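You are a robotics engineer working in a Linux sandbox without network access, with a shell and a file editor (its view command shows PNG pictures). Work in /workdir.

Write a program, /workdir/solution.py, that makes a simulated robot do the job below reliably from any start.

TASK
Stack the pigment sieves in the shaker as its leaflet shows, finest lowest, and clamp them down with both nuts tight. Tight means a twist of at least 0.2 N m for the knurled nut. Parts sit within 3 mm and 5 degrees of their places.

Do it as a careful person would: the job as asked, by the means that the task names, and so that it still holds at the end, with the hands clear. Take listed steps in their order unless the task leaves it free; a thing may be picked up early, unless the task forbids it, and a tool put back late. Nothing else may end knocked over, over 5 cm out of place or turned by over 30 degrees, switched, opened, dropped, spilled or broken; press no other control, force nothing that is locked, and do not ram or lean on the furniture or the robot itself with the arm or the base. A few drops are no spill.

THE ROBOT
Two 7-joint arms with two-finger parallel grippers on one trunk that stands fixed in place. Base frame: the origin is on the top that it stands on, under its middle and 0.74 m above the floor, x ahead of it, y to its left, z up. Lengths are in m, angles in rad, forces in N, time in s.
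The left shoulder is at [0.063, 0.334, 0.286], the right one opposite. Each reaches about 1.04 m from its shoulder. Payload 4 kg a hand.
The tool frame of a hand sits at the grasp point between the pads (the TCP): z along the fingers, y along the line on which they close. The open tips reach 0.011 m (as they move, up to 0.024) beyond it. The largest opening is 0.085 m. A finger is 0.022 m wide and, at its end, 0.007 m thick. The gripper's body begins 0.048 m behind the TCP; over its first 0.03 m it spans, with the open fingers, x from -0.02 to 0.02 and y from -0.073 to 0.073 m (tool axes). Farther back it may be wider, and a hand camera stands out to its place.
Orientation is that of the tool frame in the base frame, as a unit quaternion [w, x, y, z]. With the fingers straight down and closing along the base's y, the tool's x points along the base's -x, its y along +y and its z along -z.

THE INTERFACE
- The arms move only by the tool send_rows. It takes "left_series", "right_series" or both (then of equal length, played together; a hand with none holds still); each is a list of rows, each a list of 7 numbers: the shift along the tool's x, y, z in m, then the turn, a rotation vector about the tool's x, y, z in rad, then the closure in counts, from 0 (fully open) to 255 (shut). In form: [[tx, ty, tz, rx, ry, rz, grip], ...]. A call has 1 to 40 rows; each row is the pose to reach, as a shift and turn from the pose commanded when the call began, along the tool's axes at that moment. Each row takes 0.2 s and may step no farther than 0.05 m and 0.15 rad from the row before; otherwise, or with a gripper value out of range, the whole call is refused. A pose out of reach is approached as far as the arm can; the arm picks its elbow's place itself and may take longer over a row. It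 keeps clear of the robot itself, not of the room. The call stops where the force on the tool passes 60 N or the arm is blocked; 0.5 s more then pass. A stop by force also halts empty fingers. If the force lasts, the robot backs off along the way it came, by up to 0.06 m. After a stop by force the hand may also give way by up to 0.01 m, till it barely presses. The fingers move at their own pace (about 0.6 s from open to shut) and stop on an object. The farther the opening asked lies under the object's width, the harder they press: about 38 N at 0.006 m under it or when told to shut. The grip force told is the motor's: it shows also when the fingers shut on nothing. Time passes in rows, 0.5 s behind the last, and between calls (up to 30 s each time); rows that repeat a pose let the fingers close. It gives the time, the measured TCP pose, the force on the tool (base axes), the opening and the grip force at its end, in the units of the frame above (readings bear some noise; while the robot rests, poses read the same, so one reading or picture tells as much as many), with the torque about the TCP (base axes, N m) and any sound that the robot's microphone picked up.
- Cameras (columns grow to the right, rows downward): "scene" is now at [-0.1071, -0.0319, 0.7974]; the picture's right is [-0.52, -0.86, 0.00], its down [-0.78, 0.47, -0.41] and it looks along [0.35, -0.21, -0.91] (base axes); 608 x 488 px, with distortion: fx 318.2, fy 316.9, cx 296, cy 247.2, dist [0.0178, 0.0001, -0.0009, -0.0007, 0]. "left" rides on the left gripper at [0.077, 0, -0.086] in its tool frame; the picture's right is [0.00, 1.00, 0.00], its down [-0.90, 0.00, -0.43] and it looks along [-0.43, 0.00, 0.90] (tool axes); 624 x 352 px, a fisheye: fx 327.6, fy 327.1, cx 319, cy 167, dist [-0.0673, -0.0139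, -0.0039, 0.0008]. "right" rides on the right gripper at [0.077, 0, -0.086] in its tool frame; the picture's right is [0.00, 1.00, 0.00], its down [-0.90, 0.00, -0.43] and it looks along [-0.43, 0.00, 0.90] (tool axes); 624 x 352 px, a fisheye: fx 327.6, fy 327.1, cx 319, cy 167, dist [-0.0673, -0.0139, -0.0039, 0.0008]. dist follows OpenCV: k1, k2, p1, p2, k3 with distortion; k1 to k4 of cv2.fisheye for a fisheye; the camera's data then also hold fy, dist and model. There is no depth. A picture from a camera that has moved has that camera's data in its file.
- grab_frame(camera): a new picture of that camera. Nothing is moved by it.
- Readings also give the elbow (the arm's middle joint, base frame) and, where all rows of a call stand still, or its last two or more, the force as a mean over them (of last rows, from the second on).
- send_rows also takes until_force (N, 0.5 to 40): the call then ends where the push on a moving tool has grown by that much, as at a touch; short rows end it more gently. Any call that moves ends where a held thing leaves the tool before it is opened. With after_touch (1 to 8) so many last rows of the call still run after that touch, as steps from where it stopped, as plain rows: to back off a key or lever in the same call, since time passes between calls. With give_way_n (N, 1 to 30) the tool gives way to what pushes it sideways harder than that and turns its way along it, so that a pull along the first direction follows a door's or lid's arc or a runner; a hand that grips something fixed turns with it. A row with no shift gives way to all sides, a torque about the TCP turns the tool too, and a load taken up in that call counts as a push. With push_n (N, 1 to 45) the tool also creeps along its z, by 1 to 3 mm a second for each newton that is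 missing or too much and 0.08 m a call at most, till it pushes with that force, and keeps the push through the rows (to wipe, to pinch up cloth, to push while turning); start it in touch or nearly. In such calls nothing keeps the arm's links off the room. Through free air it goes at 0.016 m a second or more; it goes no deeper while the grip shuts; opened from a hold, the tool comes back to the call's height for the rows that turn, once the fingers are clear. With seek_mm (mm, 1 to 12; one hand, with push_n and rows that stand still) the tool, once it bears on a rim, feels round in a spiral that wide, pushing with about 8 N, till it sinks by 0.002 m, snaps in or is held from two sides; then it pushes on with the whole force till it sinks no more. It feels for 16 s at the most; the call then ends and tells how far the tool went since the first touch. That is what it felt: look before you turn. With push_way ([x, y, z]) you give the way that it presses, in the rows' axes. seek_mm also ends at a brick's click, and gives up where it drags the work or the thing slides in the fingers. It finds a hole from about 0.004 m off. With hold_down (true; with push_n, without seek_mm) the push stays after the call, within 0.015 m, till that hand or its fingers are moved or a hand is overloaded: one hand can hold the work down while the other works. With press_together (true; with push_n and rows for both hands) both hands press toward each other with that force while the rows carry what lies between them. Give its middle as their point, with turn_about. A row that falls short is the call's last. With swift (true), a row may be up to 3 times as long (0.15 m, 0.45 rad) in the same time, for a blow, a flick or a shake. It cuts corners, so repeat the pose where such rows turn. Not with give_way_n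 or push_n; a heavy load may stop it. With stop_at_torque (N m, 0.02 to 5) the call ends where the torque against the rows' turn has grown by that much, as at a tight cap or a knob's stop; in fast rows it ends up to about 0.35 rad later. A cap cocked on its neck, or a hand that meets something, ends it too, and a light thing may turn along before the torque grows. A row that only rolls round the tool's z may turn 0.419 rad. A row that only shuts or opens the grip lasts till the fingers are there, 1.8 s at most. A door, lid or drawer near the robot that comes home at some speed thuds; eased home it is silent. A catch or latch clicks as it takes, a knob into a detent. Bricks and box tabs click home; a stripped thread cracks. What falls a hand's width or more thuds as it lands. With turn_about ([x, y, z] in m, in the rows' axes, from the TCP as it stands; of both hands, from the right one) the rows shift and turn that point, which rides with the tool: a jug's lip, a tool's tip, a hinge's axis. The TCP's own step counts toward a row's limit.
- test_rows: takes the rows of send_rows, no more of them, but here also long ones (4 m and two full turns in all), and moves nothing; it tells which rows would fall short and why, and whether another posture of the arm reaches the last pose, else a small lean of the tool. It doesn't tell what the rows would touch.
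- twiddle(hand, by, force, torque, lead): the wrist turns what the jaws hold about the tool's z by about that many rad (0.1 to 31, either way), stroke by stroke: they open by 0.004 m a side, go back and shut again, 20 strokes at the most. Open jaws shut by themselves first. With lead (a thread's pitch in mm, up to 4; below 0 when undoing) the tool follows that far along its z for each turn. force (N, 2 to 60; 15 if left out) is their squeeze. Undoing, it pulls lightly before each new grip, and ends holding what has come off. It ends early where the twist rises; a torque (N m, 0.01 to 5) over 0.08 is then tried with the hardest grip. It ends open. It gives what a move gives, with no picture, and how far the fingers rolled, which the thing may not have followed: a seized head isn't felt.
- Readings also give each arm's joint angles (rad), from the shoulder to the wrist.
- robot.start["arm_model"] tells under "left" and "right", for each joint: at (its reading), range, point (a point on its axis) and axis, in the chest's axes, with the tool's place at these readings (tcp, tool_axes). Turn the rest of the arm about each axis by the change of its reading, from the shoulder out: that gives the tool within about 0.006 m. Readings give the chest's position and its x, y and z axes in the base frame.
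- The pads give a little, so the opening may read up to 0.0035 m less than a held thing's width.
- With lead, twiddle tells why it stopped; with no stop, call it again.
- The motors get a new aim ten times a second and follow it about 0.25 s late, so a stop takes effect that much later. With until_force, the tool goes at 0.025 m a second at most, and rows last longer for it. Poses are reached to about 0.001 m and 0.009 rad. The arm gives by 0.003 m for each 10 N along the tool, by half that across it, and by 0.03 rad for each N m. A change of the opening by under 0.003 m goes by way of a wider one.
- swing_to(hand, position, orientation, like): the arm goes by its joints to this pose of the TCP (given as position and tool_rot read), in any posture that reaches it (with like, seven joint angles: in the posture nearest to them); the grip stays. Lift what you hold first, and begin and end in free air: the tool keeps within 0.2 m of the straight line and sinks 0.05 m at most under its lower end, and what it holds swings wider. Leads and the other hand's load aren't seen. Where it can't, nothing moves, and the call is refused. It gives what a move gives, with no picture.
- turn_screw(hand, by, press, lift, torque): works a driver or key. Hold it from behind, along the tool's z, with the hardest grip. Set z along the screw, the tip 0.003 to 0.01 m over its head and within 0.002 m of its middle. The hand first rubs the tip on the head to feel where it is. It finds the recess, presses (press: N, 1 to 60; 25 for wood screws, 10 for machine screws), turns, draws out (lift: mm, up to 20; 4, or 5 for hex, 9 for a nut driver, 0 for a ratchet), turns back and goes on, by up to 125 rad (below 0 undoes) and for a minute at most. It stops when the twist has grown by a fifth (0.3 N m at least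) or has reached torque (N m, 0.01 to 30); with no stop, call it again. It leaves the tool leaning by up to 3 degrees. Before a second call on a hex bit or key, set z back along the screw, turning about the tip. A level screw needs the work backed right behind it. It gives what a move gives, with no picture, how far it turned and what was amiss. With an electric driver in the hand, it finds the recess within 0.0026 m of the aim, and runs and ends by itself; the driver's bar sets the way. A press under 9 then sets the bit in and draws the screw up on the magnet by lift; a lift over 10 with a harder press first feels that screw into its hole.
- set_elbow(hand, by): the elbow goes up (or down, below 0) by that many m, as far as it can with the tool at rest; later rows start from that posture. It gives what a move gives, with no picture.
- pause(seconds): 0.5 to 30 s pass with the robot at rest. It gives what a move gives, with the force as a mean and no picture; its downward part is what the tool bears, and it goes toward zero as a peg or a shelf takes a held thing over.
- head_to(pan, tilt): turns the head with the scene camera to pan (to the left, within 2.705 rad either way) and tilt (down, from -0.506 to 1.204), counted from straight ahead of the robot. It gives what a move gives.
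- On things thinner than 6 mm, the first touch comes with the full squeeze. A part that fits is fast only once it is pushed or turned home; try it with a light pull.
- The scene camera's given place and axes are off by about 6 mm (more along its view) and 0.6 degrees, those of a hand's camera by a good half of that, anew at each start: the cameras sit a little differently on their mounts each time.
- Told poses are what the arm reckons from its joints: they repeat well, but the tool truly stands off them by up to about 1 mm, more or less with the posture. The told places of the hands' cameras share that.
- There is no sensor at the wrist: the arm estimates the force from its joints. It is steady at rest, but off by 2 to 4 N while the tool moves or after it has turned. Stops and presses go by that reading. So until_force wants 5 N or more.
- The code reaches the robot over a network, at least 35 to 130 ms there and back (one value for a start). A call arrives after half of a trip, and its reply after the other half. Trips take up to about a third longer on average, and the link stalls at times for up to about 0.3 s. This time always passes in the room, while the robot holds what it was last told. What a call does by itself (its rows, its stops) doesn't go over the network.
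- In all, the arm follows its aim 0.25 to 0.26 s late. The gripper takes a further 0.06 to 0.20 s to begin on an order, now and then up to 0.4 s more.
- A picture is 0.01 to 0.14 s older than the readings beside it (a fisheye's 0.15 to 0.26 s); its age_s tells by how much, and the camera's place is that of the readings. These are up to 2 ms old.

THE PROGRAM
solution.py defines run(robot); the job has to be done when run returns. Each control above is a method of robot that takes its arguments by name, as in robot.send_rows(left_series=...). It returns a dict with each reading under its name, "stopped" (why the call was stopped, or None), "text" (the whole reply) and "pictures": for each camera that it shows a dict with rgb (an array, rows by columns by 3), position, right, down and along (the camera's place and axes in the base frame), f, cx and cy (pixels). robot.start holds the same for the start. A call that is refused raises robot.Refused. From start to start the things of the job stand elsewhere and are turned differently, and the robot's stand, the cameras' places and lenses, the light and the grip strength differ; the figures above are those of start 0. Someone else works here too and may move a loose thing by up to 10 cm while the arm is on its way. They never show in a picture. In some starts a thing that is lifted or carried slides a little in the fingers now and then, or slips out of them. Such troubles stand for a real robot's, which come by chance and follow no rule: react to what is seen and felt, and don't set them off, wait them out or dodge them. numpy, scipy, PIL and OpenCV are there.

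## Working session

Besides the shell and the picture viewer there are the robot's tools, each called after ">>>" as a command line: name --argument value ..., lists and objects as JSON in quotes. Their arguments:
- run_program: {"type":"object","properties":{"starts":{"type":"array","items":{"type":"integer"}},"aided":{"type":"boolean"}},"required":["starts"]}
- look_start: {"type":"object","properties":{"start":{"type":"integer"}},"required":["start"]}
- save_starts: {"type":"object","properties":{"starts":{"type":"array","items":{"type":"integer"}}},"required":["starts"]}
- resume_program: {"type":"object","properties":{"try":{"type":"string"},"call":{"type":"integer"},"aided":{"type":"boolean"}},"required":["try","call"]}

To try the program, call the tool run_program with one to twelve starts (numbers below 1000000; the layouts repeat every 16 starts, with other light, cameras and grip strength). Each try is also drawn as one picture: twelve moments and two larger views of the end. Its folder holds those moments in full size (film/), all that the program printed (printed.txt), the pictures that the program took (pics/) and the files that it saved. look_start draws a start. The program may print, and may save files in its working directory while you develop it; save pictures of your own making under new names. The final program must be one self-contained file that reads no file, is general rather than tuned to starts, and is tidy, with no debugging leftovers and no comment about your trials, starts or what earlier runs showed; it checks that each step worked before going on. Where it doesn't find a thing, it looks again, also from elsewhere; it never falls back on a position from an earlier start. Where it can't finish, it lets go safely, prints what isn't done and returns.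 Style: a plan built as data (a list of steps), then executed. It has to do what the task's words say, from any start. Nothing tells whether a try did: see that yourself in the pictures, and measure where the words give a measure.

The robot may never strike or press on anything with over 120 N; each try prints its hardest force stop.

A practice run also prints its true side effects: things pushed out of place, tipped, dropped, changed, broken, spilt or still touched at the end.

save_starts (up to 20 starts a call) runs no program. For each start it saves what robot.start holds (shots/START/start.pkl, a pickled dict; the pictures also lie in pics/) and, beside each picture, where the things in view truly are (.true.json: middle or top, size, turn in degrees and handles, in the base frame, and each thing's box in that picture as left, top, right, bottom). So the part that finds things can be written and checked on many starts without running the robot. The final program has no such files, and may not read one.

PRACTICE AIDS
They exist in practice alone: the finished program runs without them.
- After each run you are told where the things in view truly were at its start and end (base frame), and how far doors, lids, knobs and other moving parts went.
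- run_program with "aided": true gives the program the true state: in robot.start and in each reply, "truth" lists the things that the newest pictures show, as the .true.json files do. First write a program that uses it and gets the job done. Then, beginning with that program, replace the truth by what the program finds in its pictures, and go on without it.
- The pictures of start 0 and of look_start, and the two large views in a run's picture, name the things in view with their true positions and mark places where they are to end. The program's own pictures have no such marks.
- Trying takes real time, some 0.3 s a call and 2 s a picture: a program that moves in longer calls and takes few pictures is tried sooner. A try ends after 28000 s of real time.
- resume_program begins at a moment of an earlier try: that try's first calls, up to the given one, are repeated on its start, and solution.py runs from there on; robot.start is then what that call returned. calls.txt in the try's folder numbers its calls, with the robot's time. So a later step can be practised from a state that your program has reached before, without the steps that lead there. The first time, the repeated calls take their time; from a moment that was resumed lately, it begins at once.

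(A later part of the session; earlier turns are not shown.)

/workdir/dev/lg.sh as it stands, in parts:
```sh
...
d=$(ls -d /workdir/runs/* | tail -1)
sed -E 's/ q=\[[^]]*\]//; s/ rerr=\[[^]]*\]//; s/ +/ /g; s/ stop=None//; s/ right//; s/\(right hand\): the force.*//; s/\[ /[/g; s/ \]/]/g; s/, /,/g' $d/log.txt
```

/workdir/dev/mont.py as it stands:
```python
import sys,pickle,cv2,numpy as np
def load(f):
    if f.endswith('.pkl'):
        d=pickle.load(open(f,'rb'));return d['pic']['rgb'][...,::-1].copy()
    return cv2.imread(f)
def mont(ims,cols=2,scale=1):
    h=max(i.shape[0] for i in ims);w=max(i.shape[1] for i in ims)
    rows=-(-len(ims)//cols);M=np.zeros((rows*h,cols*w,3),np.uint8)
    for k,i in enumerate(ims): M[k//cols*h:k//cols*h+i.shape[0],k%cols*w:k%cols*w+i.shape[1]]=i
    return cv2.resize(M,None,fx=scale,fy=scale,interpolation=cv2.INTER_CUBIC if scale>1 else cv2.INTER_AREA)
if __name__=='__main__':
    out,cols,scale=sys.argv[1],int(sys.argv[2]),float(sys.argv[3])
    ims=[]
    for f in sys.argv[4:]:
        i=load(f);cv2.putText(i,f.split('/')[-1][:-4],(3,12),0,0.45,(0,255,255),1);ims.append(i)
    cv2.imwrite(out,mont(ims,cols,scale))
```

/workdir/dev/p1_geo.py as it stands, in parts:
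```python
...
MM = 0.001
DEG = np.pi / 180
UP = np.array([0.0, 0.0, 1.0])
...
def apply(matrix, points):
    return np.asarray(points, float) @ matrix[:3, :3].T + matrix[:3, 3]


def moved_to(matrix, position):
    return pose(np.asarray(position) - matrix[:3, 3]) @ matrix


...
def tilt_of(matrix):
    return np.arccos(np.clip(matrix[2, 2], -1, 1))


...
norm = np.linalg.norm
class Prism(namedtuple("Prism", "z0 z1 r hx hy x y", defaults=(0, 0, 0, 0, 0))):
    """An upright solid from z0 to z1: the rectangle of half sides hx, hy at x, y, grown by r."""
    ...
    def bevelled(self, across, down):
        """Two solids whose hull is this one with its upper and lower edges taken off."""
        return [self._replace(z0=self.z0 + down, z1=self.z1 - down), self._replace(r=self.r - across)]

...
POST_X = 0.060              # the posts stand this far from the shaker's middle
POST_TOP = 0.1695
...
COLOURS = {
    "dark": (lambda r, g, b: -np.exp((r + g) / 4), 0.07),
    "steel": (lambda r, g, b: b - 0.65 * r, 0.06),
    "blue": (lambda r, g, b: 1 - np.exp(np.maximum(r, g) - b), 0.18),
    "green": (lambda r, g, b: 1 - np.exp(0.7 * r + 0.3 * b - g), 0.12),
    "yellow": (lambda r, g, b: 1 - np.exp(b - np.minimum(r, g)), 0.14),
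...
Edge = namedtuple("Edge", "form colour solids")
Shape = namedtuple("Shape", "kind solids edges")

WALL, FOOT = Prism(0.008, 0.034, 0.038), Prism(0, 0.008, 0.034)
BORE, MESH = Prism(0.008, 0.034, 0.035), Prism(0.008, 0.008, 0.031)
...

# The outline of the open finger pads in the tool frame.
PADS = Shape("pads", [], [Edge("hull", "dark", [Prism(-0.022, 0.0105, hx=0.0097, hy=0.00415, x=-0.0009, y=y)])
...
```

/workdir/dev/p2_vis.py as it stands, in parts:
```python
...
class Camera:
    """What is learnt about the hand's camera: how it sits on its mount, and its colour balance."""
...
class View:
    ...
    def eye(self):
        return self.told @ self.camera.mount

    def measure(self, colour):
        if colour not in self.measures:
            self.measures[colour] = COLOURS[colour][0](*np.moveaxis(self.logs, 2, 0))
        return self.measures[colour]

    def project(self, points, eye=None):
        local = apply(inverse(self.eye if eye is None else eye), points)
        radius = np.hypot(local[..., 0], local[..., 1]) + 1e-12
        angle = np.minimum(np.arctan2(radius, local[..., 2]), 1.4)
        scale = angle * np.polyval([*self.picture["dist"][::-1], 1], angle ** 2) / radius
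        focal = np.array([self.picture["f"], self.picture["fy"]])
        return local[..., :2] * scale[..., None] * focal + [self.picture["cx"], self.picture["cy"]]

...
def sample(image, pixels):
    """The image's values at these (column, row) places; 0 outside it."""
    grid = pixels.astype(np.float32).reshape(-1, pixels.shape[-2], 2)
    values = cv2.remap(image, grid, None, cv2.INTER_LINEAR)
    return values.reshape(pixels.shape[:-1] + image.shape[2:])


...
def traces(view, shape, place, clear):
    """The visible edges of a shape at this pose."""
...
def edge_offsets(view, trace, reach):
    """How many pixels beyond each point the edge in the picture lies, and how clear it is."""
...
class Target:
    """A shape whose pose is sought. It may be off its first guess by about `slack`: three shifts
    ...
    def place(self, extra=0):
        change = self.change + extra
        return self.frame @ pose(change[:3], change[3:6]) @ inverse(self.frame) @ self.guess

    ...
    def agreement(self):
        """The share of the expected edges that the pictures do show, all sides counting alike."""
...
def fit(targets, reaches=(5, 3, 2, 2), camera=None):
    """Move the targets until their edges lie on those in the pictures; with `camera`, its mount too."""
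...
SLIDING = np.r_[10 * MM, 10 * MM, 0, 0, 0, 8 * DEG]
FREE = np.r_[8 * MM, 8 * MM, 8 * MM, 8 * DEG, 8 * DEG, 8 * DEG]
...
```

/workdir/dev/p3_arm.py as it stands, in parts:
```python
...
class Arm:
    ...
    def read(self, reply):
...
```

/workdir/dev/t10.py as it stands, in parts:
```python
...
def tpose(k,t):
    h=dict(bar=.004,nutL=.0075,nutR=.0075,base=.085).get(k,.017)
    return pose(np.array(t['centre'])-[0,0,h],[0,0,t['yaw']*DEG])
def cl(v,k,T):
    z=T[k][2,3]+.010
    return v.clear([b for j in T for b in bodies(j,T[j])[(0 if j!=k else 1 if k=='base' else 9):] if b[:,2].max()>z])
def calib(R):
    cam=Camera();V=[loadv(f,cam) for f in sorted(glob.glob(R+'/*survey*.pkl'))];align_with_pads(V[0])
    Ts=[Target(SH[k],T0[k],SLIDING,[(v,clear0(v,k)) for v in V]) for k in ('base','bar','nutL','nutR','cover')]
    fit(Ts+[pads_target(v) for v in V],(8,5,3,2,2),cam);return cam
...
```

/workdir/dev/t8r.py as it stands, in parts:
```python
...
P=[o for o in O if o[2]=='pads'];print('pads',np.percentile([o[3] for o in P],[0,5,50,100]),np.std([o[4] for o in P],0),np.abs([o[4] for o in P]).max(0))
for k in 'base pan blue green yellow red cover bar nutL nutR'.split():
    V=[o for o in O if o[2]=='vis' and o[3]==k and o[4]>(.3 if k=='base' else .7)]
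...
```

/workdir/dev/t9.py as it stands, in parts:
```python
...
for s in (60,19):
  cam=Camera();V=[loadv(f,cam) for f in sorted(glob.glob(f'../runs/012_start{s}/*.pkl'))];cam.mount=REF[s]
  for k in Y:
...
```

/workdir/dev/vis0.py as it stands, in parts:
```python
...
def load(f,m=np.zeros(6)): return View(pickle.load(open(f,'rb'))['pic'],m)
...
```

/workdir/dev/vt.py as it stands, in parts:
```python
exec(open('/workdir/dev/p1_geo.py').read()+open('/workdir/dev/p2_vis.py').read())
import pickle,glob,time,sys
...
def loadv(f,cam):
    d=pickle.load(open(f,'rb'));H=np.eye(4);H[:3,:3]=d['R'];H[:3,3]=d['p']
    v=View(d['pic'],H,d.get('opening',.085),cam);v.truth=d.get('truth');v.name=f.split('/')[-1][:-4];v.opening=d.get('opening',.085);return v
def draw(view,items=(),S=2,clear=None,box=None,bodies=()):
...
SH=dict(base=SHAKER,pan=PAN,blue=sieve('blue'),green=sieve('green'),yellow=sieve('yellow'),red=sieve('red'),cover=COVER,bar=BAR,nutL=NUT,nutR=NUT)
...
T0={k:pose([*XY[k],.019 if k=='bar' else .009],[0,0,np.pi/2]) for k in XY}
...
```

```bash
cd /workdir/dev && cat > t11.py <<'E'
from t10 import *
R='../runs/011_start58';cam=calib(R);ims=[]
for n in (15,16,19,12,27,26,31,39):
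    f=glob.glob(R+f'/{n}_*.pkl')[0]
    v=loadv(f,cam);_,k,st=v.name.split('_');TT=pickle.load(open(f[:-3]+'true','rb'));T={j:tpose(j,TT[j]) for j in TT}
    fr=moved_to(v.hand,apply(v.hand,[0,0,.015]))
    t=Target(SH[k],T[k],[.003,0,.006,0,.1,0],[(v,cl(v,k,T))],fr) if st!='after' else Target(SH[k],T[k],SLIDING,[(v,cl(v,k,T))]);fit([t])
    c=v.project(apply(t.place(),[0,0,.02])).astype(int);x=int(np.clip(c[0]-115,0,390));y=int(np.clip(c[1]-110,0,130))
    ims.append(draw(v,[(SH[k],t.place(),t.sights[0][1])],2,box=(x,y,x+230,y+220)))
cv2.imwrite('../v/a.png',mont(ims,4))
E
python3 t11.py
```

```text
(no output)
```

View /workdir/v/a.png

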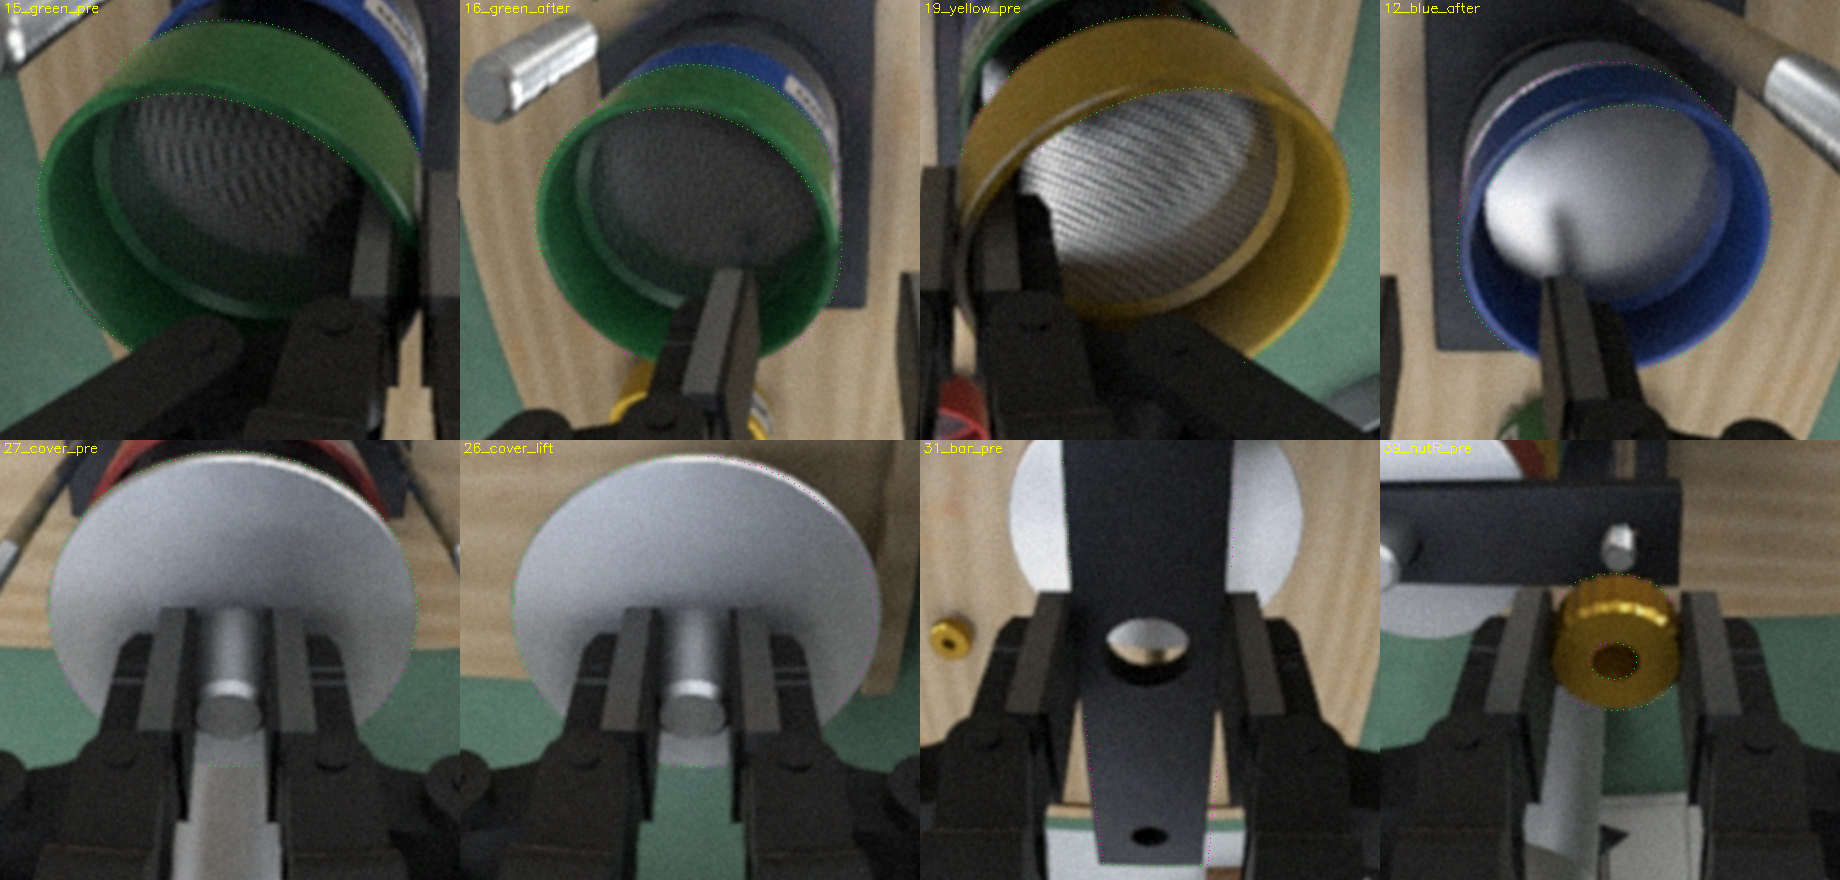

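```bash
cd /workdir/dev && cat > t12.py <<'E'
from t10 import *
REF=pickle.load(open('ref.pkl','rb'))
def dims(k,items):
    rows=[];names={}
    for g,v,T,c in items:
        for e,t in enumerate(traces(v,SH[k],T,c)):
            if not len(t.points): continue
            o,w=edge_offsets(v,t,3);P=t.points
            J=lambda d:((v.project(apply(T,P+d*1e-4))-t.pixels)*t.normals).sum(1)*10
            r=np.hypot(P[:,0],P[:,1]);Jx,Jy,Jz,Jr=J(np.array([1,0,0])),J(np.array([0,1,0])),J(UP),J(P*[1,1,0]/r[:,None])
            for i in np.where(w>.7)[0]:
                d={f'_x{g}':Jx[i],f'_y{g}':Jy[i],f'sw{e}':1}
                z=P[i,2]*1000
                if abs(z-round(z))>.02: continue
                if k=='bar': d.update({'hx':Jx[i]*P[i,0]/.075,'hy':Jy[i]*P[i,1]/.014,f'z{z:.0f}':Jz[i]})
                else: d.update({f'e{e}z{z:.0f}':Jz[i],f'e{e}r{z:.0f}':Jr[i]})
                rows.append((d,o[i]))
                for n in d: names[n]=names.get(n,0)+1
    N=sorted(n for n in names if names[n]>30);A=np.array([[d.get(n,0) for n in N] for d,_ in rows]);b=np.array([o for _,o in rows]);w=np.ones(len(b))
    for _ in range(6):
        x=np.linalg.solve((A.T*w)@A+np.eye(len(N))*.5,(A.T*w)@b);r=b-A@x;w=1/(1+(r/.6)**2)**2
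    return ' '.join(f'{n}={q:+.2f}' for n,q in zip(N,x) if n[0]!='_')+f' med {np.median(abs(r)):.2f}'
VV={}
for s in REF:
    cam=Camera();VV[s]=[loadv(f,cam) for f in sorted(glob.glob(f'../runs/012_start{s}/*.pkl'))];cam.mount=REF[s]
for k in 'pan blue green yellow red cover bar nutL nutR'.split():
    print(k,dims(k,[(s,v,T0[k],cl(v,k,T0)) for s in VV for v in VV[s]]))
E
python3 t12.py; python3 -c "
import json;d=json.load(open('/workdir/shots/0/pics/000_scene.true.json'))
for t in (d if isinstance(d,list) else d['things']): print(t)" | cut -c1-260 | head -14
```

```text
pan e0r34=-0.24 e0z34=-0.19 sw0=+0.64 med 0.22
blue e0r0=+0.92 e0r34=+0.57 e0r8=-0.20 e0z0=+2.73 e0z34=+0.49 e0z8=-0.52 e1r34=+0.96 e1z34=-0.75 sw0=+0.19 sw1=+2.09 med 0.26
green e0r0=+0.07 e0r34=+0.69 e0r8=-0.08 e0z0=+0.35 e0z34=-0.47 e0z8=-1.87 e1r34=+0.88 e1z34=+0.23 sw0=-1.21 sw1=+1.01 med 0.36
yellow e0r0=+0.43 e0r34=+0.84 e0r8=-0.20 e0z0=+1.78 e0z34=-1.03 e0z8=-1.26 e1r34=+0.54 e1z34=+0.05 sw0=-0.40 sw1=+1.23 med 0.35
red e0r0=+0.10 e0r34=+0.43 e0r8=-0.14 e0z0=+1.21 e0z34=-0.74 e0z8=-0.75 e1r34=+1.09 e1z34=+1.04 sw0=-0.48 sw1=+0.56 med 0.31
cover e0r10=-0.52 e0z10=-0.83 sw0=+0.84 med 0.23
bar hx=-0.00 hy=+0.02 sw0=-0.17 z0=+0.58 z8=-0.68 med 0.19
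nutL e0r0=-0.72 e0r14=+0.22 e0r15=-0.49 e0r6=-0.45 e0z0=-0.13 e0z14=-1.01 e0z15=-0.43 e0z6=-0.46 e1r15=+0.04 e1z15=+0.08 sw0=-0.05 sw1=-0.66 med 0.32
nutR e0r0=-0.35 e0r14=+0.36 e0r15=-0.11 e0r6=-0.06 e0z0=+0.27 e0z14=-0.87 e0z15=-0.19 e0z6=+0.41 e1r15=-0.02 e1z15=+0.29 sw0=-0.41 sw1=-0.55 med 0.27
{'name': 'catch pan', 'centre': [0.206, -0.085, 0.026], 'size': [0.076, 0.076, 0.034], 'yaw': 90.0, 'tilt': 0, 'foot_top_z': [0.009, 0.043], 'box': [239, 252, 270, 282]}
{'name': 'test sieve', 'centre': [0.321, -0.575, 0.026], 'size': [0.076, 0.076, 0.034], 'yaw': 112.0, 'tilt': 0, 'foot_top_z': [0.009, 0.043], 'box': [366, 144, 393, 170]}
{'name': 'test sieve', 'centre': [0.261, -0.19, 0.026], 'size': [0.076, 0.076, 0.034], 'yaw': 77.0, 'tilt': 0, 'foot_top_z': [0.009, 0.043], 'box': [264, 218, 293, 246]}
{'name': 'test sieve', 'centre': [0.241, -0.475, 0.026], 'size': [0.076, 0.076, 0.034], 'yaw': 103.0, 'tilt': 0, 'foot_top_z': [0.009, 0.043], 'box': [354, 177, 382, 204]}
{'name': 'test sieve', 'centre': [0.336, -0.09, 0.026], 'size': [0.076, 0.076, 0.034], 'yaw': 68.0, 'tilt': 0, 'foot_top_z': [0.009, 0.043], 'box': [218, 214, 248, 243]}
{'name': 'sieve cover', 'centre': [0.201, -0.575, 0.026], 'size': [0.076, 0.076, 0.034], 'yaw': 90.0, 'tilt': 0, 'foot_top_z': [0.009, 0.043], 'box': [389, 177, 408, 191]}
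{'name': 'clamp bar', 'centre': [0.416, -0.33, 0.023], 'size': [0.15, 0.028, 0.008], 'yaw': 90.0, 'tilt': 0, 'foot_top_z': [0.019, 0.027], 'box': [269, 157, 316, 187]}
{'name': 'knurled nut', 'centre': [0.391, -0.474, 0.017], 'size': [0.026, 0.026, 0.015], 'yaw': -90.0, 'tilt': 0, 'foot_top_z': [0.009, 0.024], 'box': [334, 154, 342, 162]}
{'name': 'knurled nut', 'centre': [0.391, -0.186, 0.017], 'size': [0.026, 0.026, 0.015], 'yaw': -90.0, 'tilt': 0, 'foot_top_z': [0.009, 0.024], 'box': [251, 196, 260, 205]}
{'name': 'painting t-shirt', 'centre': [0.312, -0.774, 0.038], 'corners': [[0.426, -0.724, 0.015], [0.37, -0.678, 0.04], [0.214, -0.844, 0.008], [0.258, -0.873, 0.011]], 'top_z': 0.121, 'own_corners': [[0.32, -0.854, 0.006], [0.309, -0.782, 0.005], [0.41, -0.7
{'name': 'basket', 'centre': [0.321, -0.778, 0.035], 'size': [0.28, 0.22, 0.07], 'yaw': 0.0, 'tilt': 0, 'foot_top_z': [0.0, 0.07], 'box': [376, 100, 493, 177]}
{'name': 'sieve shaker base', 'centre': [0.271, -0.33, 0.094], 'size': [0.16, 0.1, 0.169], 'yaw': 90.0, 'tilt': 0, 'foot_top_z': [0.009, 0.179], 'box': [287, 162, 352, 235]}
{'name': 'sieve board', 'centre': [0.301, -0.33, 0.01], 'size': [0.62, 0.33, 0.019], 'yaw': 90.0, 'tilt': 0, 'foot_top_z': [0.0, 0.019], 'box': [192, 122, 435, 305]}
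{'name': 'empty paint tube', 'centre': [0.211, 0.098, 0.045], 'size': [0.02, 0.02, 0.082], 'yaw': 90.0, 'tilt': 0, 'foot_top_z': [0.004, 0.086], 'box': [176, 292, 192, 306]}
```

```bash
cd /workdir/dev && cat > t13.py <<'E'
import vt,t10
from t10 import *
GAM=float(sys.argv[1])
def edge_offsets(view, trace, reach):
    steps = np.arange(-reach - 1.5, reach + 1.6, 0.5)
    across = trace.pixels[:, None] + steps[:, None] * trace.normals[:, None]
    along = (trace.normals[:, ::-1] * [1, -1])[:, None]
    if not hasattr(view,'rgb'): view.rgb=np.exp(view.logs*GAM)
    profile,rgb = (np.mean([sample(im, across + k * along) for k in (-1, 0, 1)], 0) for im in (view.measure(trace.colour),view.rgb))
    gate=(profile[:, :-4] - profile[:, 4:])/COLOURS[trace.colour][1]
    drop, steps = np.tanh(3*gate)*norm(rgb[:, :-4] - rgb[:, 4:],axis=2), steps[3:-3]
    before, middle, after = drop[:, :-2], drop[:, 1:-1], drop[:, 2:]
    peaks = np.where((middle > before) & (middle >= after), middle, 0)
    best = np.arange(len(peaks)), (peaks * np.exp(-0.5 * (steps / reach) ** 2)).argmax(1)
    bend = np.maximum(2 * middle[best] - before[best] - after[best], 1e-6)
    offsets = steps[best[1]] + np.clip(0.25 * (after[best] - before[best]) / bend, -0.25, 0.25)
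    return offsets, np.clip(3 * gate[:,1:-1][best] - 0.5, 0, 1)
vt.edge_offsets=t10.edge_offsets=edge_offsets
exec(open('t12.py').read())
E
python3 t13.py 1 > /tmp/a.txt & python3 t13.py 0.5 > /tmp/b.txt; wait; cat /tmp/a.txt; echo; cat /tmp/b.txt
```

```text
pan e0r34=-0.45 e0z34=+0.07 sw0=+0.68 med 0.34
blue e0r0=+0.31 e0r34=+0.14 e0r8=-0.19 e0z0=+0.57 e0z34=+0.18 e0z8=-0.82 e1r34=+1.01 e1z34=+0.12 sw0=-0.31 sw1=+0.93 med 0.27
green e0r0=-0.81 e0r34=-2.00 e0r8=-0.33 e0z0=-0.41 e0z34=+0.29 e0z8=-1.20 e1r34=+1.18 e1z34=+0.22 sw0=-0.06 sw1=+0.44 med 0.35
yellow e0r0=+0.38 e0r34=-2.47 e0r8=-0.33 e0z0=+0.87 e0z34=+0.22 e0z8=-1.28 e1r34=+0.88 e1z34=+0.33 sw0=-0.19 sw1=+0.64 med 0.28
red e0r0=-0.24 e0r34=-1.22 e0r8=-0.92 e0z0=+0.85 e0z34=+0.85 e0z8=-2.01 e1r34=-1.84 e1z34=+1.21 sw0=-0.50 sw1=-2.46 med 0.44
cover e0r10=-0.77 e0z10=-0.69 sw0=+0.68 med 0.24
bar hx=-0.00 hy=+0.02 sw0=-0.06 z0=+0.58 z8=-0.64 med 0.18
nutL e0r0=+1.94 e0r14=-0.74 e0r15=-0.21 e0r6=-0.27 e0z0=-1.41 e0z14=+0.56 e0z15=-0.13 e0z6=-0.99 e1r15=+0.11 e1z15=+0.03 sw0=-0.20 sw1=-0.51 med 0.30
nutR e0r0=-0.42 e0r14=-1.17 e0r15=-0.40 e0r6=-0.53 e0z0=-0.44 e0z14=+0.86 e0z15=-0.06 e0z6=-0.95 e1r15=+0.09 e1z15=+0.20 sw0=+0.12 sw1=-0.46 med 0.22

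pan e0r34=-0.45 e0z34=+0.11 sw0=+0.74 med 0.33
blue e0r0=+0.54 e0r34=+0.20 e0r8=-0.00 e0z0=+0.47 e0z34=+0.02 e0z8=-1.02 e1r34=+0.98 e1z34=+0.22 sw0=-0.72 sw1=+0.97 med 0.30
green e0r0=-0.71 e0r34=-2.09 e0r8=-0.21 e0z0=-0.32 e0z34=+0.23 e0z8=-0.97 e1r34=+0.04 e1z34=+0.36 sw0=-0.24 sw1=-0.92 med 0.34
yellow e0r0=+0.01 e0r34=-2.37 e0r8=-0.37 e0z0=+0.71 e0z34=+0.15 e0z8=-1.39 e1r34=+0.83 e1z34=+0.30 sw0=-0.29 sw1=+0.68 med 0.26
red e0r0=-0.15 e0r34=-1.50 e0r8=-0.52 e0z0=+0.57 e0z34=+1.32 e0z8=-1.88 e1r34=-1.46 e1z34=+0.21 sw0=-0.78 sw1=-2.07 med 0.39
cover e0r10=-0.69 e0z10=-0.73 sw0=+0.70 med 0.25
bar hx=-0.01 hy=+0.02 sw0=-0.15 z0=+0.58 z8=-0.68 med 0.19
nutL e0r0=+1.68 e0r14=-0.48 e0r15=-0.21 e0r6=-0.23 e0z0=-1.49 e0z14=+0.33 e0z15=-0.11 e0z6=-0.89 e1r15=+0.03 e1z15=+0.01 sw0=-0.37 sw1=-0.61 med 0.30
nutR e0r0=-0.54 e0r14=-0.95 e0r15=-0.36 e0r6=-0.42 e0z0=-0.44 e0z14=+0.63 e0z15=-0.05 e0z6=-0.67 e1r15=+0.01 e1z15=+0.24 sw0=-0.06 sw1=-0.54 med 0.23
```

```bash
cd /workdir/dev && python3 - <<'E'
g=open('p1_geo.py').read()
a=g.index('WALL, FOOT =');b=g.index('# The outline of the open')
g=g[:a]+'''WALL, FOOT = Prism(0.007, 0.034, 0.0379), Prism(0, 0.007, 0.0345)
LIP, BORE, MESH = Prism(0.033, 0.0336, 0.0385), Prism(0.008, 0.034, 0.0362), Prism(0.008, 0.008, 0.031)
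PLATE = Prism(0, 0.012, 0.003, hx=0.077, hy=0.047)
SEAT = Prism(0.012, 0.018, 0.041)
POSTS = [Prism(0.012, POST_TOP, 0.004, x=x) for x in (-POST_X, POST_X)]
FLANGE, KNOB = Prism(0.007, 0.0093, 0.0378), Prism(0.0093, 0.034, 0.007)
BEAM = Prism(0.0006, 0.0074, hx=0.075, hy=0.014)
KNURL, COLLAR, THREAD = Prism(0.005, 0.015, 0.0127), Prism(0, 0.005, 0.0076), Prism(0, 0.015, 0.004)

SHAKER = Shape("shaker", [PLATE, SEAT, *POSTS], [Edge("hull", "dark", PLATE.bevelled(0.003, 0.0022))])
PAN = Shape("ring", [WALL, FOOT], [Edge("mouth", "steel", [WALL])])
COVER = Shape("cover", [FLANGE, KNOB, FOOT], [Edge("mouth", "steel", [FLANGE])])
BAR = Shape("bar", [BEAM], [Edge("hull", "dark", [BEAM])])
NUT = Shape("nut", [KNURL, COLLAR], [Edge("hull", "yellow", [*KNURL.bevelled(1.2 * MM, 1.2 * MM), COLLAR]),
                                     Edge("mouth", "dark", [THREAD])])


def sieve(colour):
    edges = [Edge("hull", colour, [WALL, LIP, FOOT]), Edge("window", colour, [BORE, MESH])]
    return Shape("ring", [WALL, FOOT], edges)


'''+g[b:]
open('p1_geo.py','w').write(g)
E
python3 t10.py 58 43 25| grep -E "after|START" | cut -c1-150
cat > t11.py <<'E'
from t10 import *
ims=[]
for s,n in ((43,23),(43,27),(25,None)):
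  R=f'../runs/011_start{s}';cam=calib(R)
  for f in (glob.glob(R+f'/{n}_*.pkl') if n else sorted(glob.glob(R+'/*after.pkl'))[1:5]):
    v=loadv(f,cam);_,k,st=v.name.split('_');TT=pickle.load(open(f[:-3]+'true','rb'));T={j:tpose(j,TT[j]) for j in TT}
    m=[1,1,1,1,1,0]
    t=Target(SH[k],T[k],SLIDING*m,[(v,cl(v,k,T))]);fit([t]);t=Target(SH[k],t.place(),FREE*m,t.sights);fit([t],(8,5,4,3,2,2))
    print(f,tilt_of(t.place())/DEG,t.agreement(),TT[k])
    c=v.project(apply(t.place(),[0,0,.02])).astype(int);x=int(np.clip(c[0]-115,0,390));y=int(np.clip(c[1]-110,0,130))
    ims.append(draw(v,[(SH[k],t.place(),t.sights[0][1])],2,box=(x,y,x+230,y+220)))
cv2.imwrite('../v/a.png',mont(ims,3))
E
python3 t11.py | cut -c1-220
```

```text
START 58
08_pan_after level [ 1.55 -0.01] a=1.00 free [ 0.14  0.13 -0.39] tilt 0.6 a=0.99 true tilt 0
12_blue_after level [0.59 0.84] a=0.80 free [-0.44  0.35 -2.14] tilt 0.4 a=0.90 true tilt 0
16_green_after level [ 1.35 -0.41] a=0.51 free [-1.61 -0.57 -3.6 ] tilt 2.1 a=0.88 true tilt 0
20_yellow_after level [ 0.38 -0.67] a=0.63 free [-0.05  0.43 -2.48] tilt 2.5 a=0.87 true tilt 0
24_red_after level [ 0.68 -0.76] a=0.60 free [-1.57 -0.2  -4.13] tilt 1.5 a=0.93 true tilt 0
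28_cover_after level [1.33 0.43] a=0.98 free [-0.61  0.11 -0.98] tilt 2.0 a=0.99 true tilt 0
32_bar_after level [-0.15 -1.42] a=0.81 free [ 0.1   0.17 -1.5 ] tilt 2.0 a=0.90 true tilt 0
36_nutL_after level [ 0.6  -0.04] a=0.83 free [0.69 0.53 1.08] tilt 3.3 a=0.82 true tilt 0
40_nutR_after level [ 0.98 -0.43] a=0.83 free [ 2.32 -0.9   3.22] tilt 7.3 a=0.90 true tilt 0
START 43
08_pan_after level [-0.07  1.2 ] a=1.00 free [-0.06 -0.16 -0.77] tilt 0.4 a=1.00 true tilt 0
12_blue_after level [-0.09  1.14] a=0.79 free [-0.44  0.12 -2.13] tilt 0.8 a=0.92 true tilt 0
19_green_after level [-0.06 -0.32] a=0.00 free [-0.28  0.06 -1.07] tilt 0.6 a=0.00 true tilt 0
23_yellow_after level [ 1.85 -0.5 ] a=0.57 free [-0.34  1.24 -3.23] tilt 4.0 a=0.74 true tilt 8
27_red_after level [ 0.32 -0.94] a=0.38 free [ 2.22 -2.07 -4.18] tilt 13.3 a=0.80 true tilt 13
31_cover_after level [-1.23  1.01] a=0.34 free [ 4.43 -2.85  5.74] tilt 11.3 a=0.51 true tilt 25
35_bar_after level [-0.06 -0.92] a=0.74 free [-0.6   0.09  0.01] tilt 6.3 a=0.86 true tilt 12
START 25
08_pan_after level [1.16 0.11] a=1.00 free [0.37 0.54 1.1 ] tilt 0.3 a=1.00 true tilt 0
15_blue_after level [0. 0.] a=0.00 free [0. 0. 0.] tilt 0.0 a=0.00 true tilt 0
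19_green_after level [ 0.56 -0.76] a=0.75 free [ 0.12 -0.12 -1.39] tilt 2.0 a=0.93 true tilt 0
23_yellow_after level [ 2.05 -1.14] a=0.62 free [ 1.61 -1.59 -0.77] tilt 11.0 a=0.86 true tilt 9
27_red_after level [1.18 0.58] a=0.48 free [ 2.72 -3.78 -2.08] tilt 15.0 a=0.76 true tilt 14
31_cover_after level [ 0.7 -0.1] a=0.33 free [ 5.18 -3.72  2.61] tilt 17.9 a=0.99 true tilt 20
35_bar_after level [ 0.39 -1.53] a=0.61 free [ 0.13 -0.58  0.77] tilt 1.4 a=0.75 true tilt 0
39_nutL_after level [ 0.22 -0.03] a=0.97 free [ 1.41 -0.13  1.86] tilt 0.6 a=0.97 true tilt 0
43_nutR_after level [0.99 0.73] a=1.00 free [ 0.27  0.3  -4.82] tilt 2.3 a=1.00 true tilt 180
../runs/011_start43/23_yellow_after.pkl 4.150858759590871 0.7254682242659735 {'name': 'test sieve', 'centre': [0.27, -0.33, 0.095], 'size': [0.076, 0.076, 0.034], 'yaw': 103.0, 'tilt': 8, 'foot_top_z': [0.071, 0.119]}
../runs/011_start43/27_red_after.pkl 13.327566605043058 0.8016902351267678 {'name': 'test sieve', 'centre': [0.272, -0.33, 0.121], 'size': [0.076, 0.076, 0.034], 'yaw': 66.0, 'tilt': 13, 'foot_top_z': [0.096, 0.147]}
../runs/011_start25/15_blue_after.pkl 0.0 0.0 {'name': 'test sieve', 'centre': [0.321, -0.575, 0.026], 'size': [0.076, 0.076, 0.034], 'yaw': 112.0, 'tilt': 0, 'foot_top_z': [0.009, 0.043]}
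../runs/011_start25/19_green_after.pkl 1.9552919280589605 0.9276437847866419 {'name': 'test sieve', 'centre': [0.263, -0.324, 0.064], 'size': [0.076, 0.076, 0.034], 'yaw': 78.0, 'tilt': 0, 'foot_top_z': [0.047, 0.081]}
../runs/011_start25/23_yellow_after.pkl 10.796353465459426 0.8757239382239381 {'name': 'test sieve', 'centre': [0.263, -0.325, 0.095], 'size': [0.076, 0.076, 0.034], 'yaw': 97.0, 'tilt': 9, 'foot_top_z': [0.07, 0.12]}
../runs/011_start25/27_red_after.pkl 15.005264557887024 0.7682539682539682 {'name': 'test sieve', 'centre': [0.264, -0.326, 0.121], 'size': [0.076, 0.076, 0.034], 'yaw': 66.0, 'tilt': 14, 'foot_top_z': [0.093, 0.149]}
```

View /workdir/v/a.png

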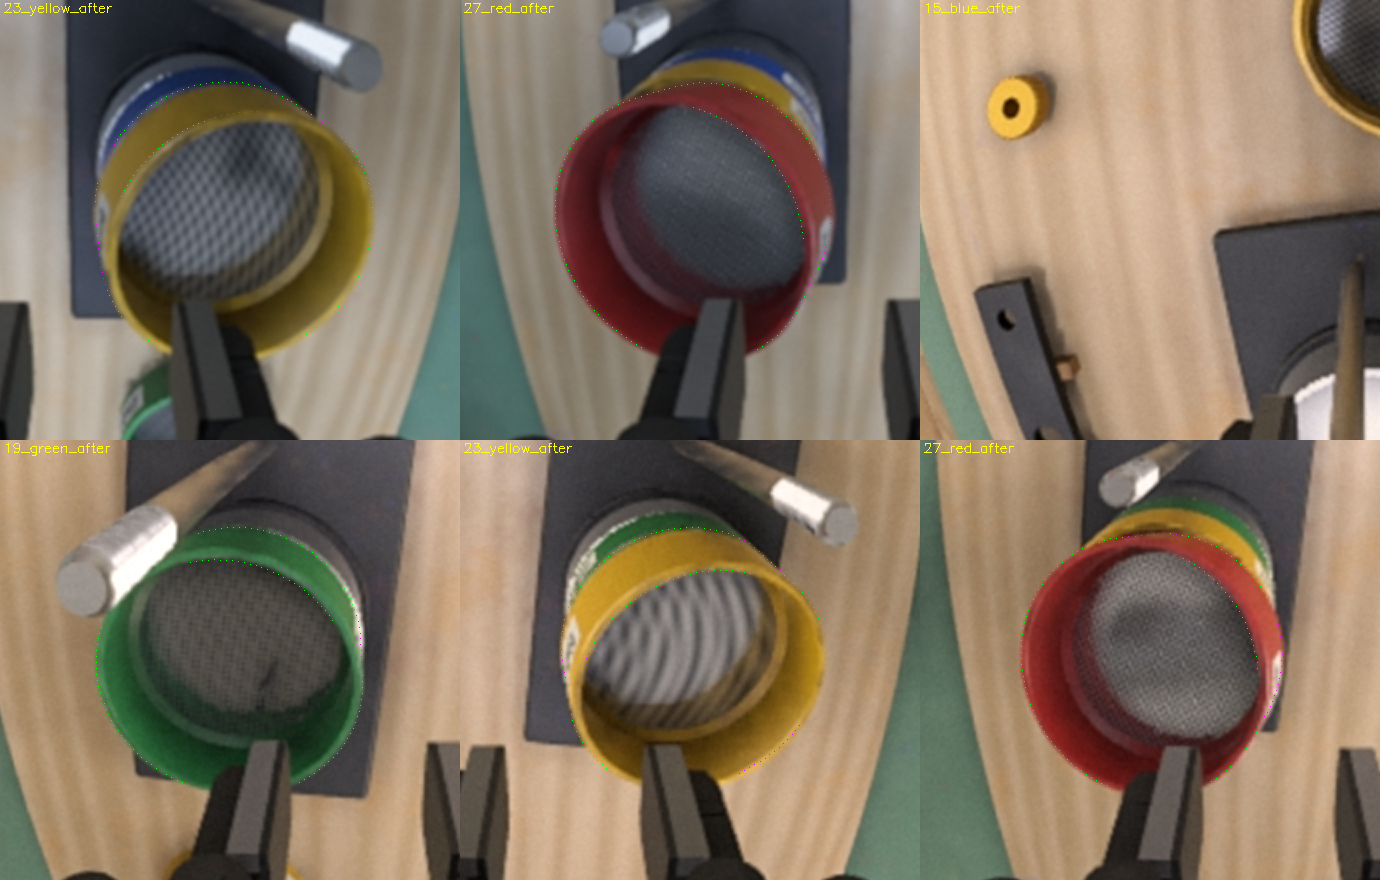

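```bash
cd /workdir/dev && sed -i 's/^LIP, BORE, MESH = .*/BORE, MESH = Prism(0.008, 0.034, 0.036), Prism(0.008, 0.008, 0.031)/; s/\[WALL, LIP, FOOT\]/[WALL, FOOT]/' p1_geo.py && grep -B1 -A2 "stop=[^N]" ../runs/011_start58/log.txt | sed -E 's/ q=\[[^]]*\]//; s/ rerr=\[[^]]*\]//; s/ T=\[[^]]*\]//;s/ +/ /g; s/ stop=None//; s/ right//' | cut -c1-230 | sed -n '1,10p;26,46p'; grep -h -E "twiddle|rolled|EXTRA" ../runs/008_start0/log.txt ../runs/008_start0/printed.txt | cut -c1-400 | head -8; cat ../runs/011_start{19,39,27,25,42,49,43}/printed.txt | grep -E "SLID|DROP|MOVED" | cut -c1-200 | head -24
```

```text
t=39.2 p=[ 0.307 -0.3295 0.0689] err=[-0.2 0.3 -0.1] F=[-2.5, -1.5, -0.2] op=0.0042 gf=35.2
t=41.5 p=[ 0.3067 -0.3302 0.0579] err=[-0.5 -0.4 3.9] F=[-0.2, 2.2, 0.5] op=0.0042 gf=34.1 stop=stopped in row 8 (right hand): the force on the tool changed by as much as was asked; the commanded pose now lies on the row's line, a
SHORT stopped in row 8 (right hand): the force on the tool changed by as much as was asked; the commanded pose now lies on the row's line, as far along as the tool got 
t=42.7 p=[ 0.3068 -0.3302 0.0578] err=[ 0.1 0. -0.1] F=[-0.4, 1.8, 0.0] op=0.0281 gf=0.0
--
t=67.4 p=[ 0.3071 -0.3296 0.0951] err=[0.4 0.1 0.1] F=[-0.4, 2.5, -0.6] op=0.0046 gf=34.2
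t=69.6 p=[ 0.3065 -0.3299 0.0837] err=[-0.2 -0.2 3.7] F=[0.2, -0.8, 0.2] op=0.0046 gf=34.6 stop=stopped in row 8 (right hand): the force on the tool changed by as much as was asked; the commanded pose now lies on the row's line, a
SHORT stopped in row 8 (right hand): the force on the tool changed by as much as was asked; the commanded pose now lies on the row's line, as far along as the tool got 
t=70.8 p=[ 0.3066 -0.3298 0.0837] err=[0.1 0.1 0. ] F=[0.9, -0.7, -0.2] op=0.0281 gf=0.1
--
t=176.4 p=[ 0.2708 -0.3304 0.1988] err=[ 0.5 -0.6 0.1] F=[0.0, 0.0, 0.3] op=0.0141 gf=38.0
t=178.6 p=[ 0.2699 -0.3293 0.188 ] err=[-0.4 0.5 4.3] F=[-1.6, 0.6, 1.0] op=0.0141 gf=37.6 stop=stopped in row 8 (right hand): the force on the tool changed by as much as was asked; the commanded pose now lies on the row's line, a
SHORT stopped in row 8 (right hand): the force on the tool changed by as much as was asked; the commanded pose now lies on the row's line, as far along as the tool got 
t=179.6 p=[ 0.2699 -0.3294 0.1879] err=[ 0. -0.1 -0.1] F=[-1.8, 0.4, 0.7] op=0.0448 gf=0.0
--
t=201.3 p=[ 0.2728 -0.3304 0.2132] err=[1. 0.3 0.1] F=[0.1, -0.8, -1.4] op=0.0281 gf=37.7
t=202.7 p=[ 0.2733 -0.3303 0.2097] err=[ 1.5 0.4 27.6] F=[0.0, 0.9, -1.6] op=0.0281 gf=38.1 stop=stopped in row 4 (right hand): the force on the tool changed by as much as was asked; the commanded pose now lies on the row's line, 
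SHORT stopped in row 4 (right hand): the force on the tool changed by as much as was asked; the commanded pose now lies on the row's line, as far along as the tool got 
t=207.9 p=[ 0.272 -0.331 0.1862] err=[ -1.3 -0.7 -23.5] F=[-0.5, 0.0, 1.5] op=0.0281 gf=37.8 stop=stopped in row 4 (right hand): it sank and bears again, or is held from two sides; the commanded pose is now the measured one
SHORT stopped in row 4 (right hand): it sank and bears again, or is held from two sides; the commanded pose is now the measured one 
t=209.1 p=[ 0.272 -0.3309 0.1861] err=[ 0. 0.1 -0.1] F=[-0.2, 0.4, 1.0] op=0.0456 gf=0.0
--
t=231.3 p=[ 0.2719 -0.2714 0.2148] err=[ 0.3 -1.1 0.6] F=[-0.5, 0.7, 0.0] op=0.0255 gf=37.3
t=233.5 p=[ 0.2712 -0.2698 0.203 ] err=[-0.4 0.5 3.8] F=[0.0, -0.9, 1.5] op=0.0255 gf=37.9 stop=stopped in row 8 (right hand): the force on the tool changed by as much as was asked; the commanded pose now lies on the row's line, a
SHORT stopped in row 8 (right hand): the force on the tool changed by as much as was asked; the commanded pose now lies on the row's line, as far along as the tool got 
t=234.5 p=[ 0.272 -0.2704 0.2029] err=[ 0.8 -0.6 -0.1] F=[-1.6, -0.5, 0.7] op=0.0452 gf=0.1
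--
t=255.3 p=[ 0.2702 -0.39 0.2146] err=[ 0.3 0.4 -0.1] F=[-2.1, -0.1, 0.1] op=0.0255 gf=37.6
t=257.6 p=[ 0.2698 -0.3899 0.203 ] err=[-0.1 0.5 3.3] F=[1.1, -0.4, -0.1] op=0.0255 gf=37.9 stop=stopped in row 8 (right hand): the force on the tool changed by as much as was asked; the commanded pose now lies on the row's line, 
SHORT stopped in row 8 (right hand): the force on the tool changed by as much as was asked; the commanded pose now lies on the row's line, as far along as the tool got 
t=258.8 p=[ 0.2699 -0.39 0.203 ] err=[ 0.1 -0.1 0. ] F=[1.1, -1.6, -1.1] op=0.0452 gf=0.1
EXTRA {'stopped': None, 'fingers rolled': 13.998, 'strokes': 6}
EXTRA {'stopped': None, 'fingers rolled': 13.439, 'strokes': 5}
EXTRA {'stopped': None, 'fingers rolled': 13.998, 'strokes': 6}
EXTRA {'stopped': None, 'fingers rolled': 13.963, 'strokes': 5}
EXTRA {'stopped': 'the twist at the wrist rose to the torque asked for', 'fingers rolled': 10.891, 'strokes': 6}
EXTRA {'stopped': 'the twist at the wrist rose to the torque asked for', 'fingers rolled': 5.986, 'strokes': 6}
EXTRA {'stopped': 'the twist at the wrist rose to the torque asked for', 'fingers rolled': 2.653, 'strokes': 4}
EXTRA {'stopped': 'the twist at the wrist rose to the torque asked for', 'fingers rolled': 2.985, 'strokes': 4}
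[102.5] blue_after: MOVED pan [ 0.271 -0.33   0.038] [0.269, -0.322, 0.038] 93.0 0
[102.5] blue_after: MOVED blue [ 0.271 -0.33   0.038] [0.318, -0.569, 0.026] 112.0 0
[102.5] blue_after: MOVED green [ 0.261 -0.19   0.026] [0.258, -0.183, 0.026] 77.0 0
[102.5] blue_after: MOVED yellow [ 0.241 -0.475  0.026] [0.238, -0.468, 0.026] 103.0 0
[102.5] blue_after: MOVED red [ 0.336 -0.09   0.026] [0.333, -0.083, 0.026] 68.0 0
[102.5] blue_after: MOVED cover [ 0.201 -0.575  0.026] [0.198, -0.568, 0.026] 90.0 0
[102.5] blue_after: MOVED bar [ 0.416 -0.33   0.023] [0.413, -0.323, 0.023] 90.0 0
[102.5] blue_after: MOVED nutL [ 0.391 -0.186  0.017] [0.388, -0.179, 0.017] -90.0 0
[102.5] blue_after: MOVED nutR [ 0.391 -0.474  0.017] [0.388, -0.467, 0.017] -90.0 0
[102.5] blue_after: MOVED base [ 0.271 -0.33   0.094] [0.269, -0.321, 0.094] 91.0 0
[129.8] green_after: MOVED green [ 0.269 -0.321  0.09 ] [0.269, -0.321, 0.064] 73.0 0
[179.8] yellow_after: MOVED yellow [ 0.269 -0.321  0.09 ] [0.238, -0.468, 0.026] 103.0 0
[225.2] red_after: MOVED red [ 0.269 -0.321  0.09 ] [0.333, -0.083, 0.026] 68.0 0
[269.8] cover_after: MOVED cover [ 0.269 -0.321  0.09 ] [0.198, -0.568, 0.026] 90.0 0
[317.4] bar_after: MOVED bar [ 0.269 -0.321  0.09 ] [0.413, -0.323, 0.023] 90.0 0
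[349.9] nutL_after: MOVED nutL [ 0.269 -0.321  0.09 ] [0.388, -0.179, 0.017] -90.0 0
[381.3] nutR_after: MOVED nutR [ 0.269 -0.321  0.09 ] [0.388, -0.467, 0.017] -90.0 0
[95.1] blue_after: MOVED pan [ 0.27  -0.33   0.038] [0.269, -0.318, 0.038] 88.0 0
[95.1] blue_after: MOVED blue [ 0.271 -0.33   0.038] [0.321, -0.572, 0.026] 112.0 0
[95.1] blue_after: MOVED cover [ 0.201 -0.575  0.026] [0.201, -0.571, 0.026] 90.0 0
[95.1] blue_after: MOVED base [ 0.271 -0.33   0.094] [0.269, -0.318, 0.094] 89.0 0
[122.1] green_after: MOVED green [ 0.269 -0.318  0.09 ] [0.269, -0.318, 0.064] 77.0 0
[172.8] yellow_after: MOVED yellow [ 0.269 -0.318  0.09 ] [0.241, -0.472, 0.026] 103.0 0
[209.9] red_after: MOVED red [ 0.269 -0.318  0.09 ] [0.336, -0.087, 0.026] 68.0 0
```

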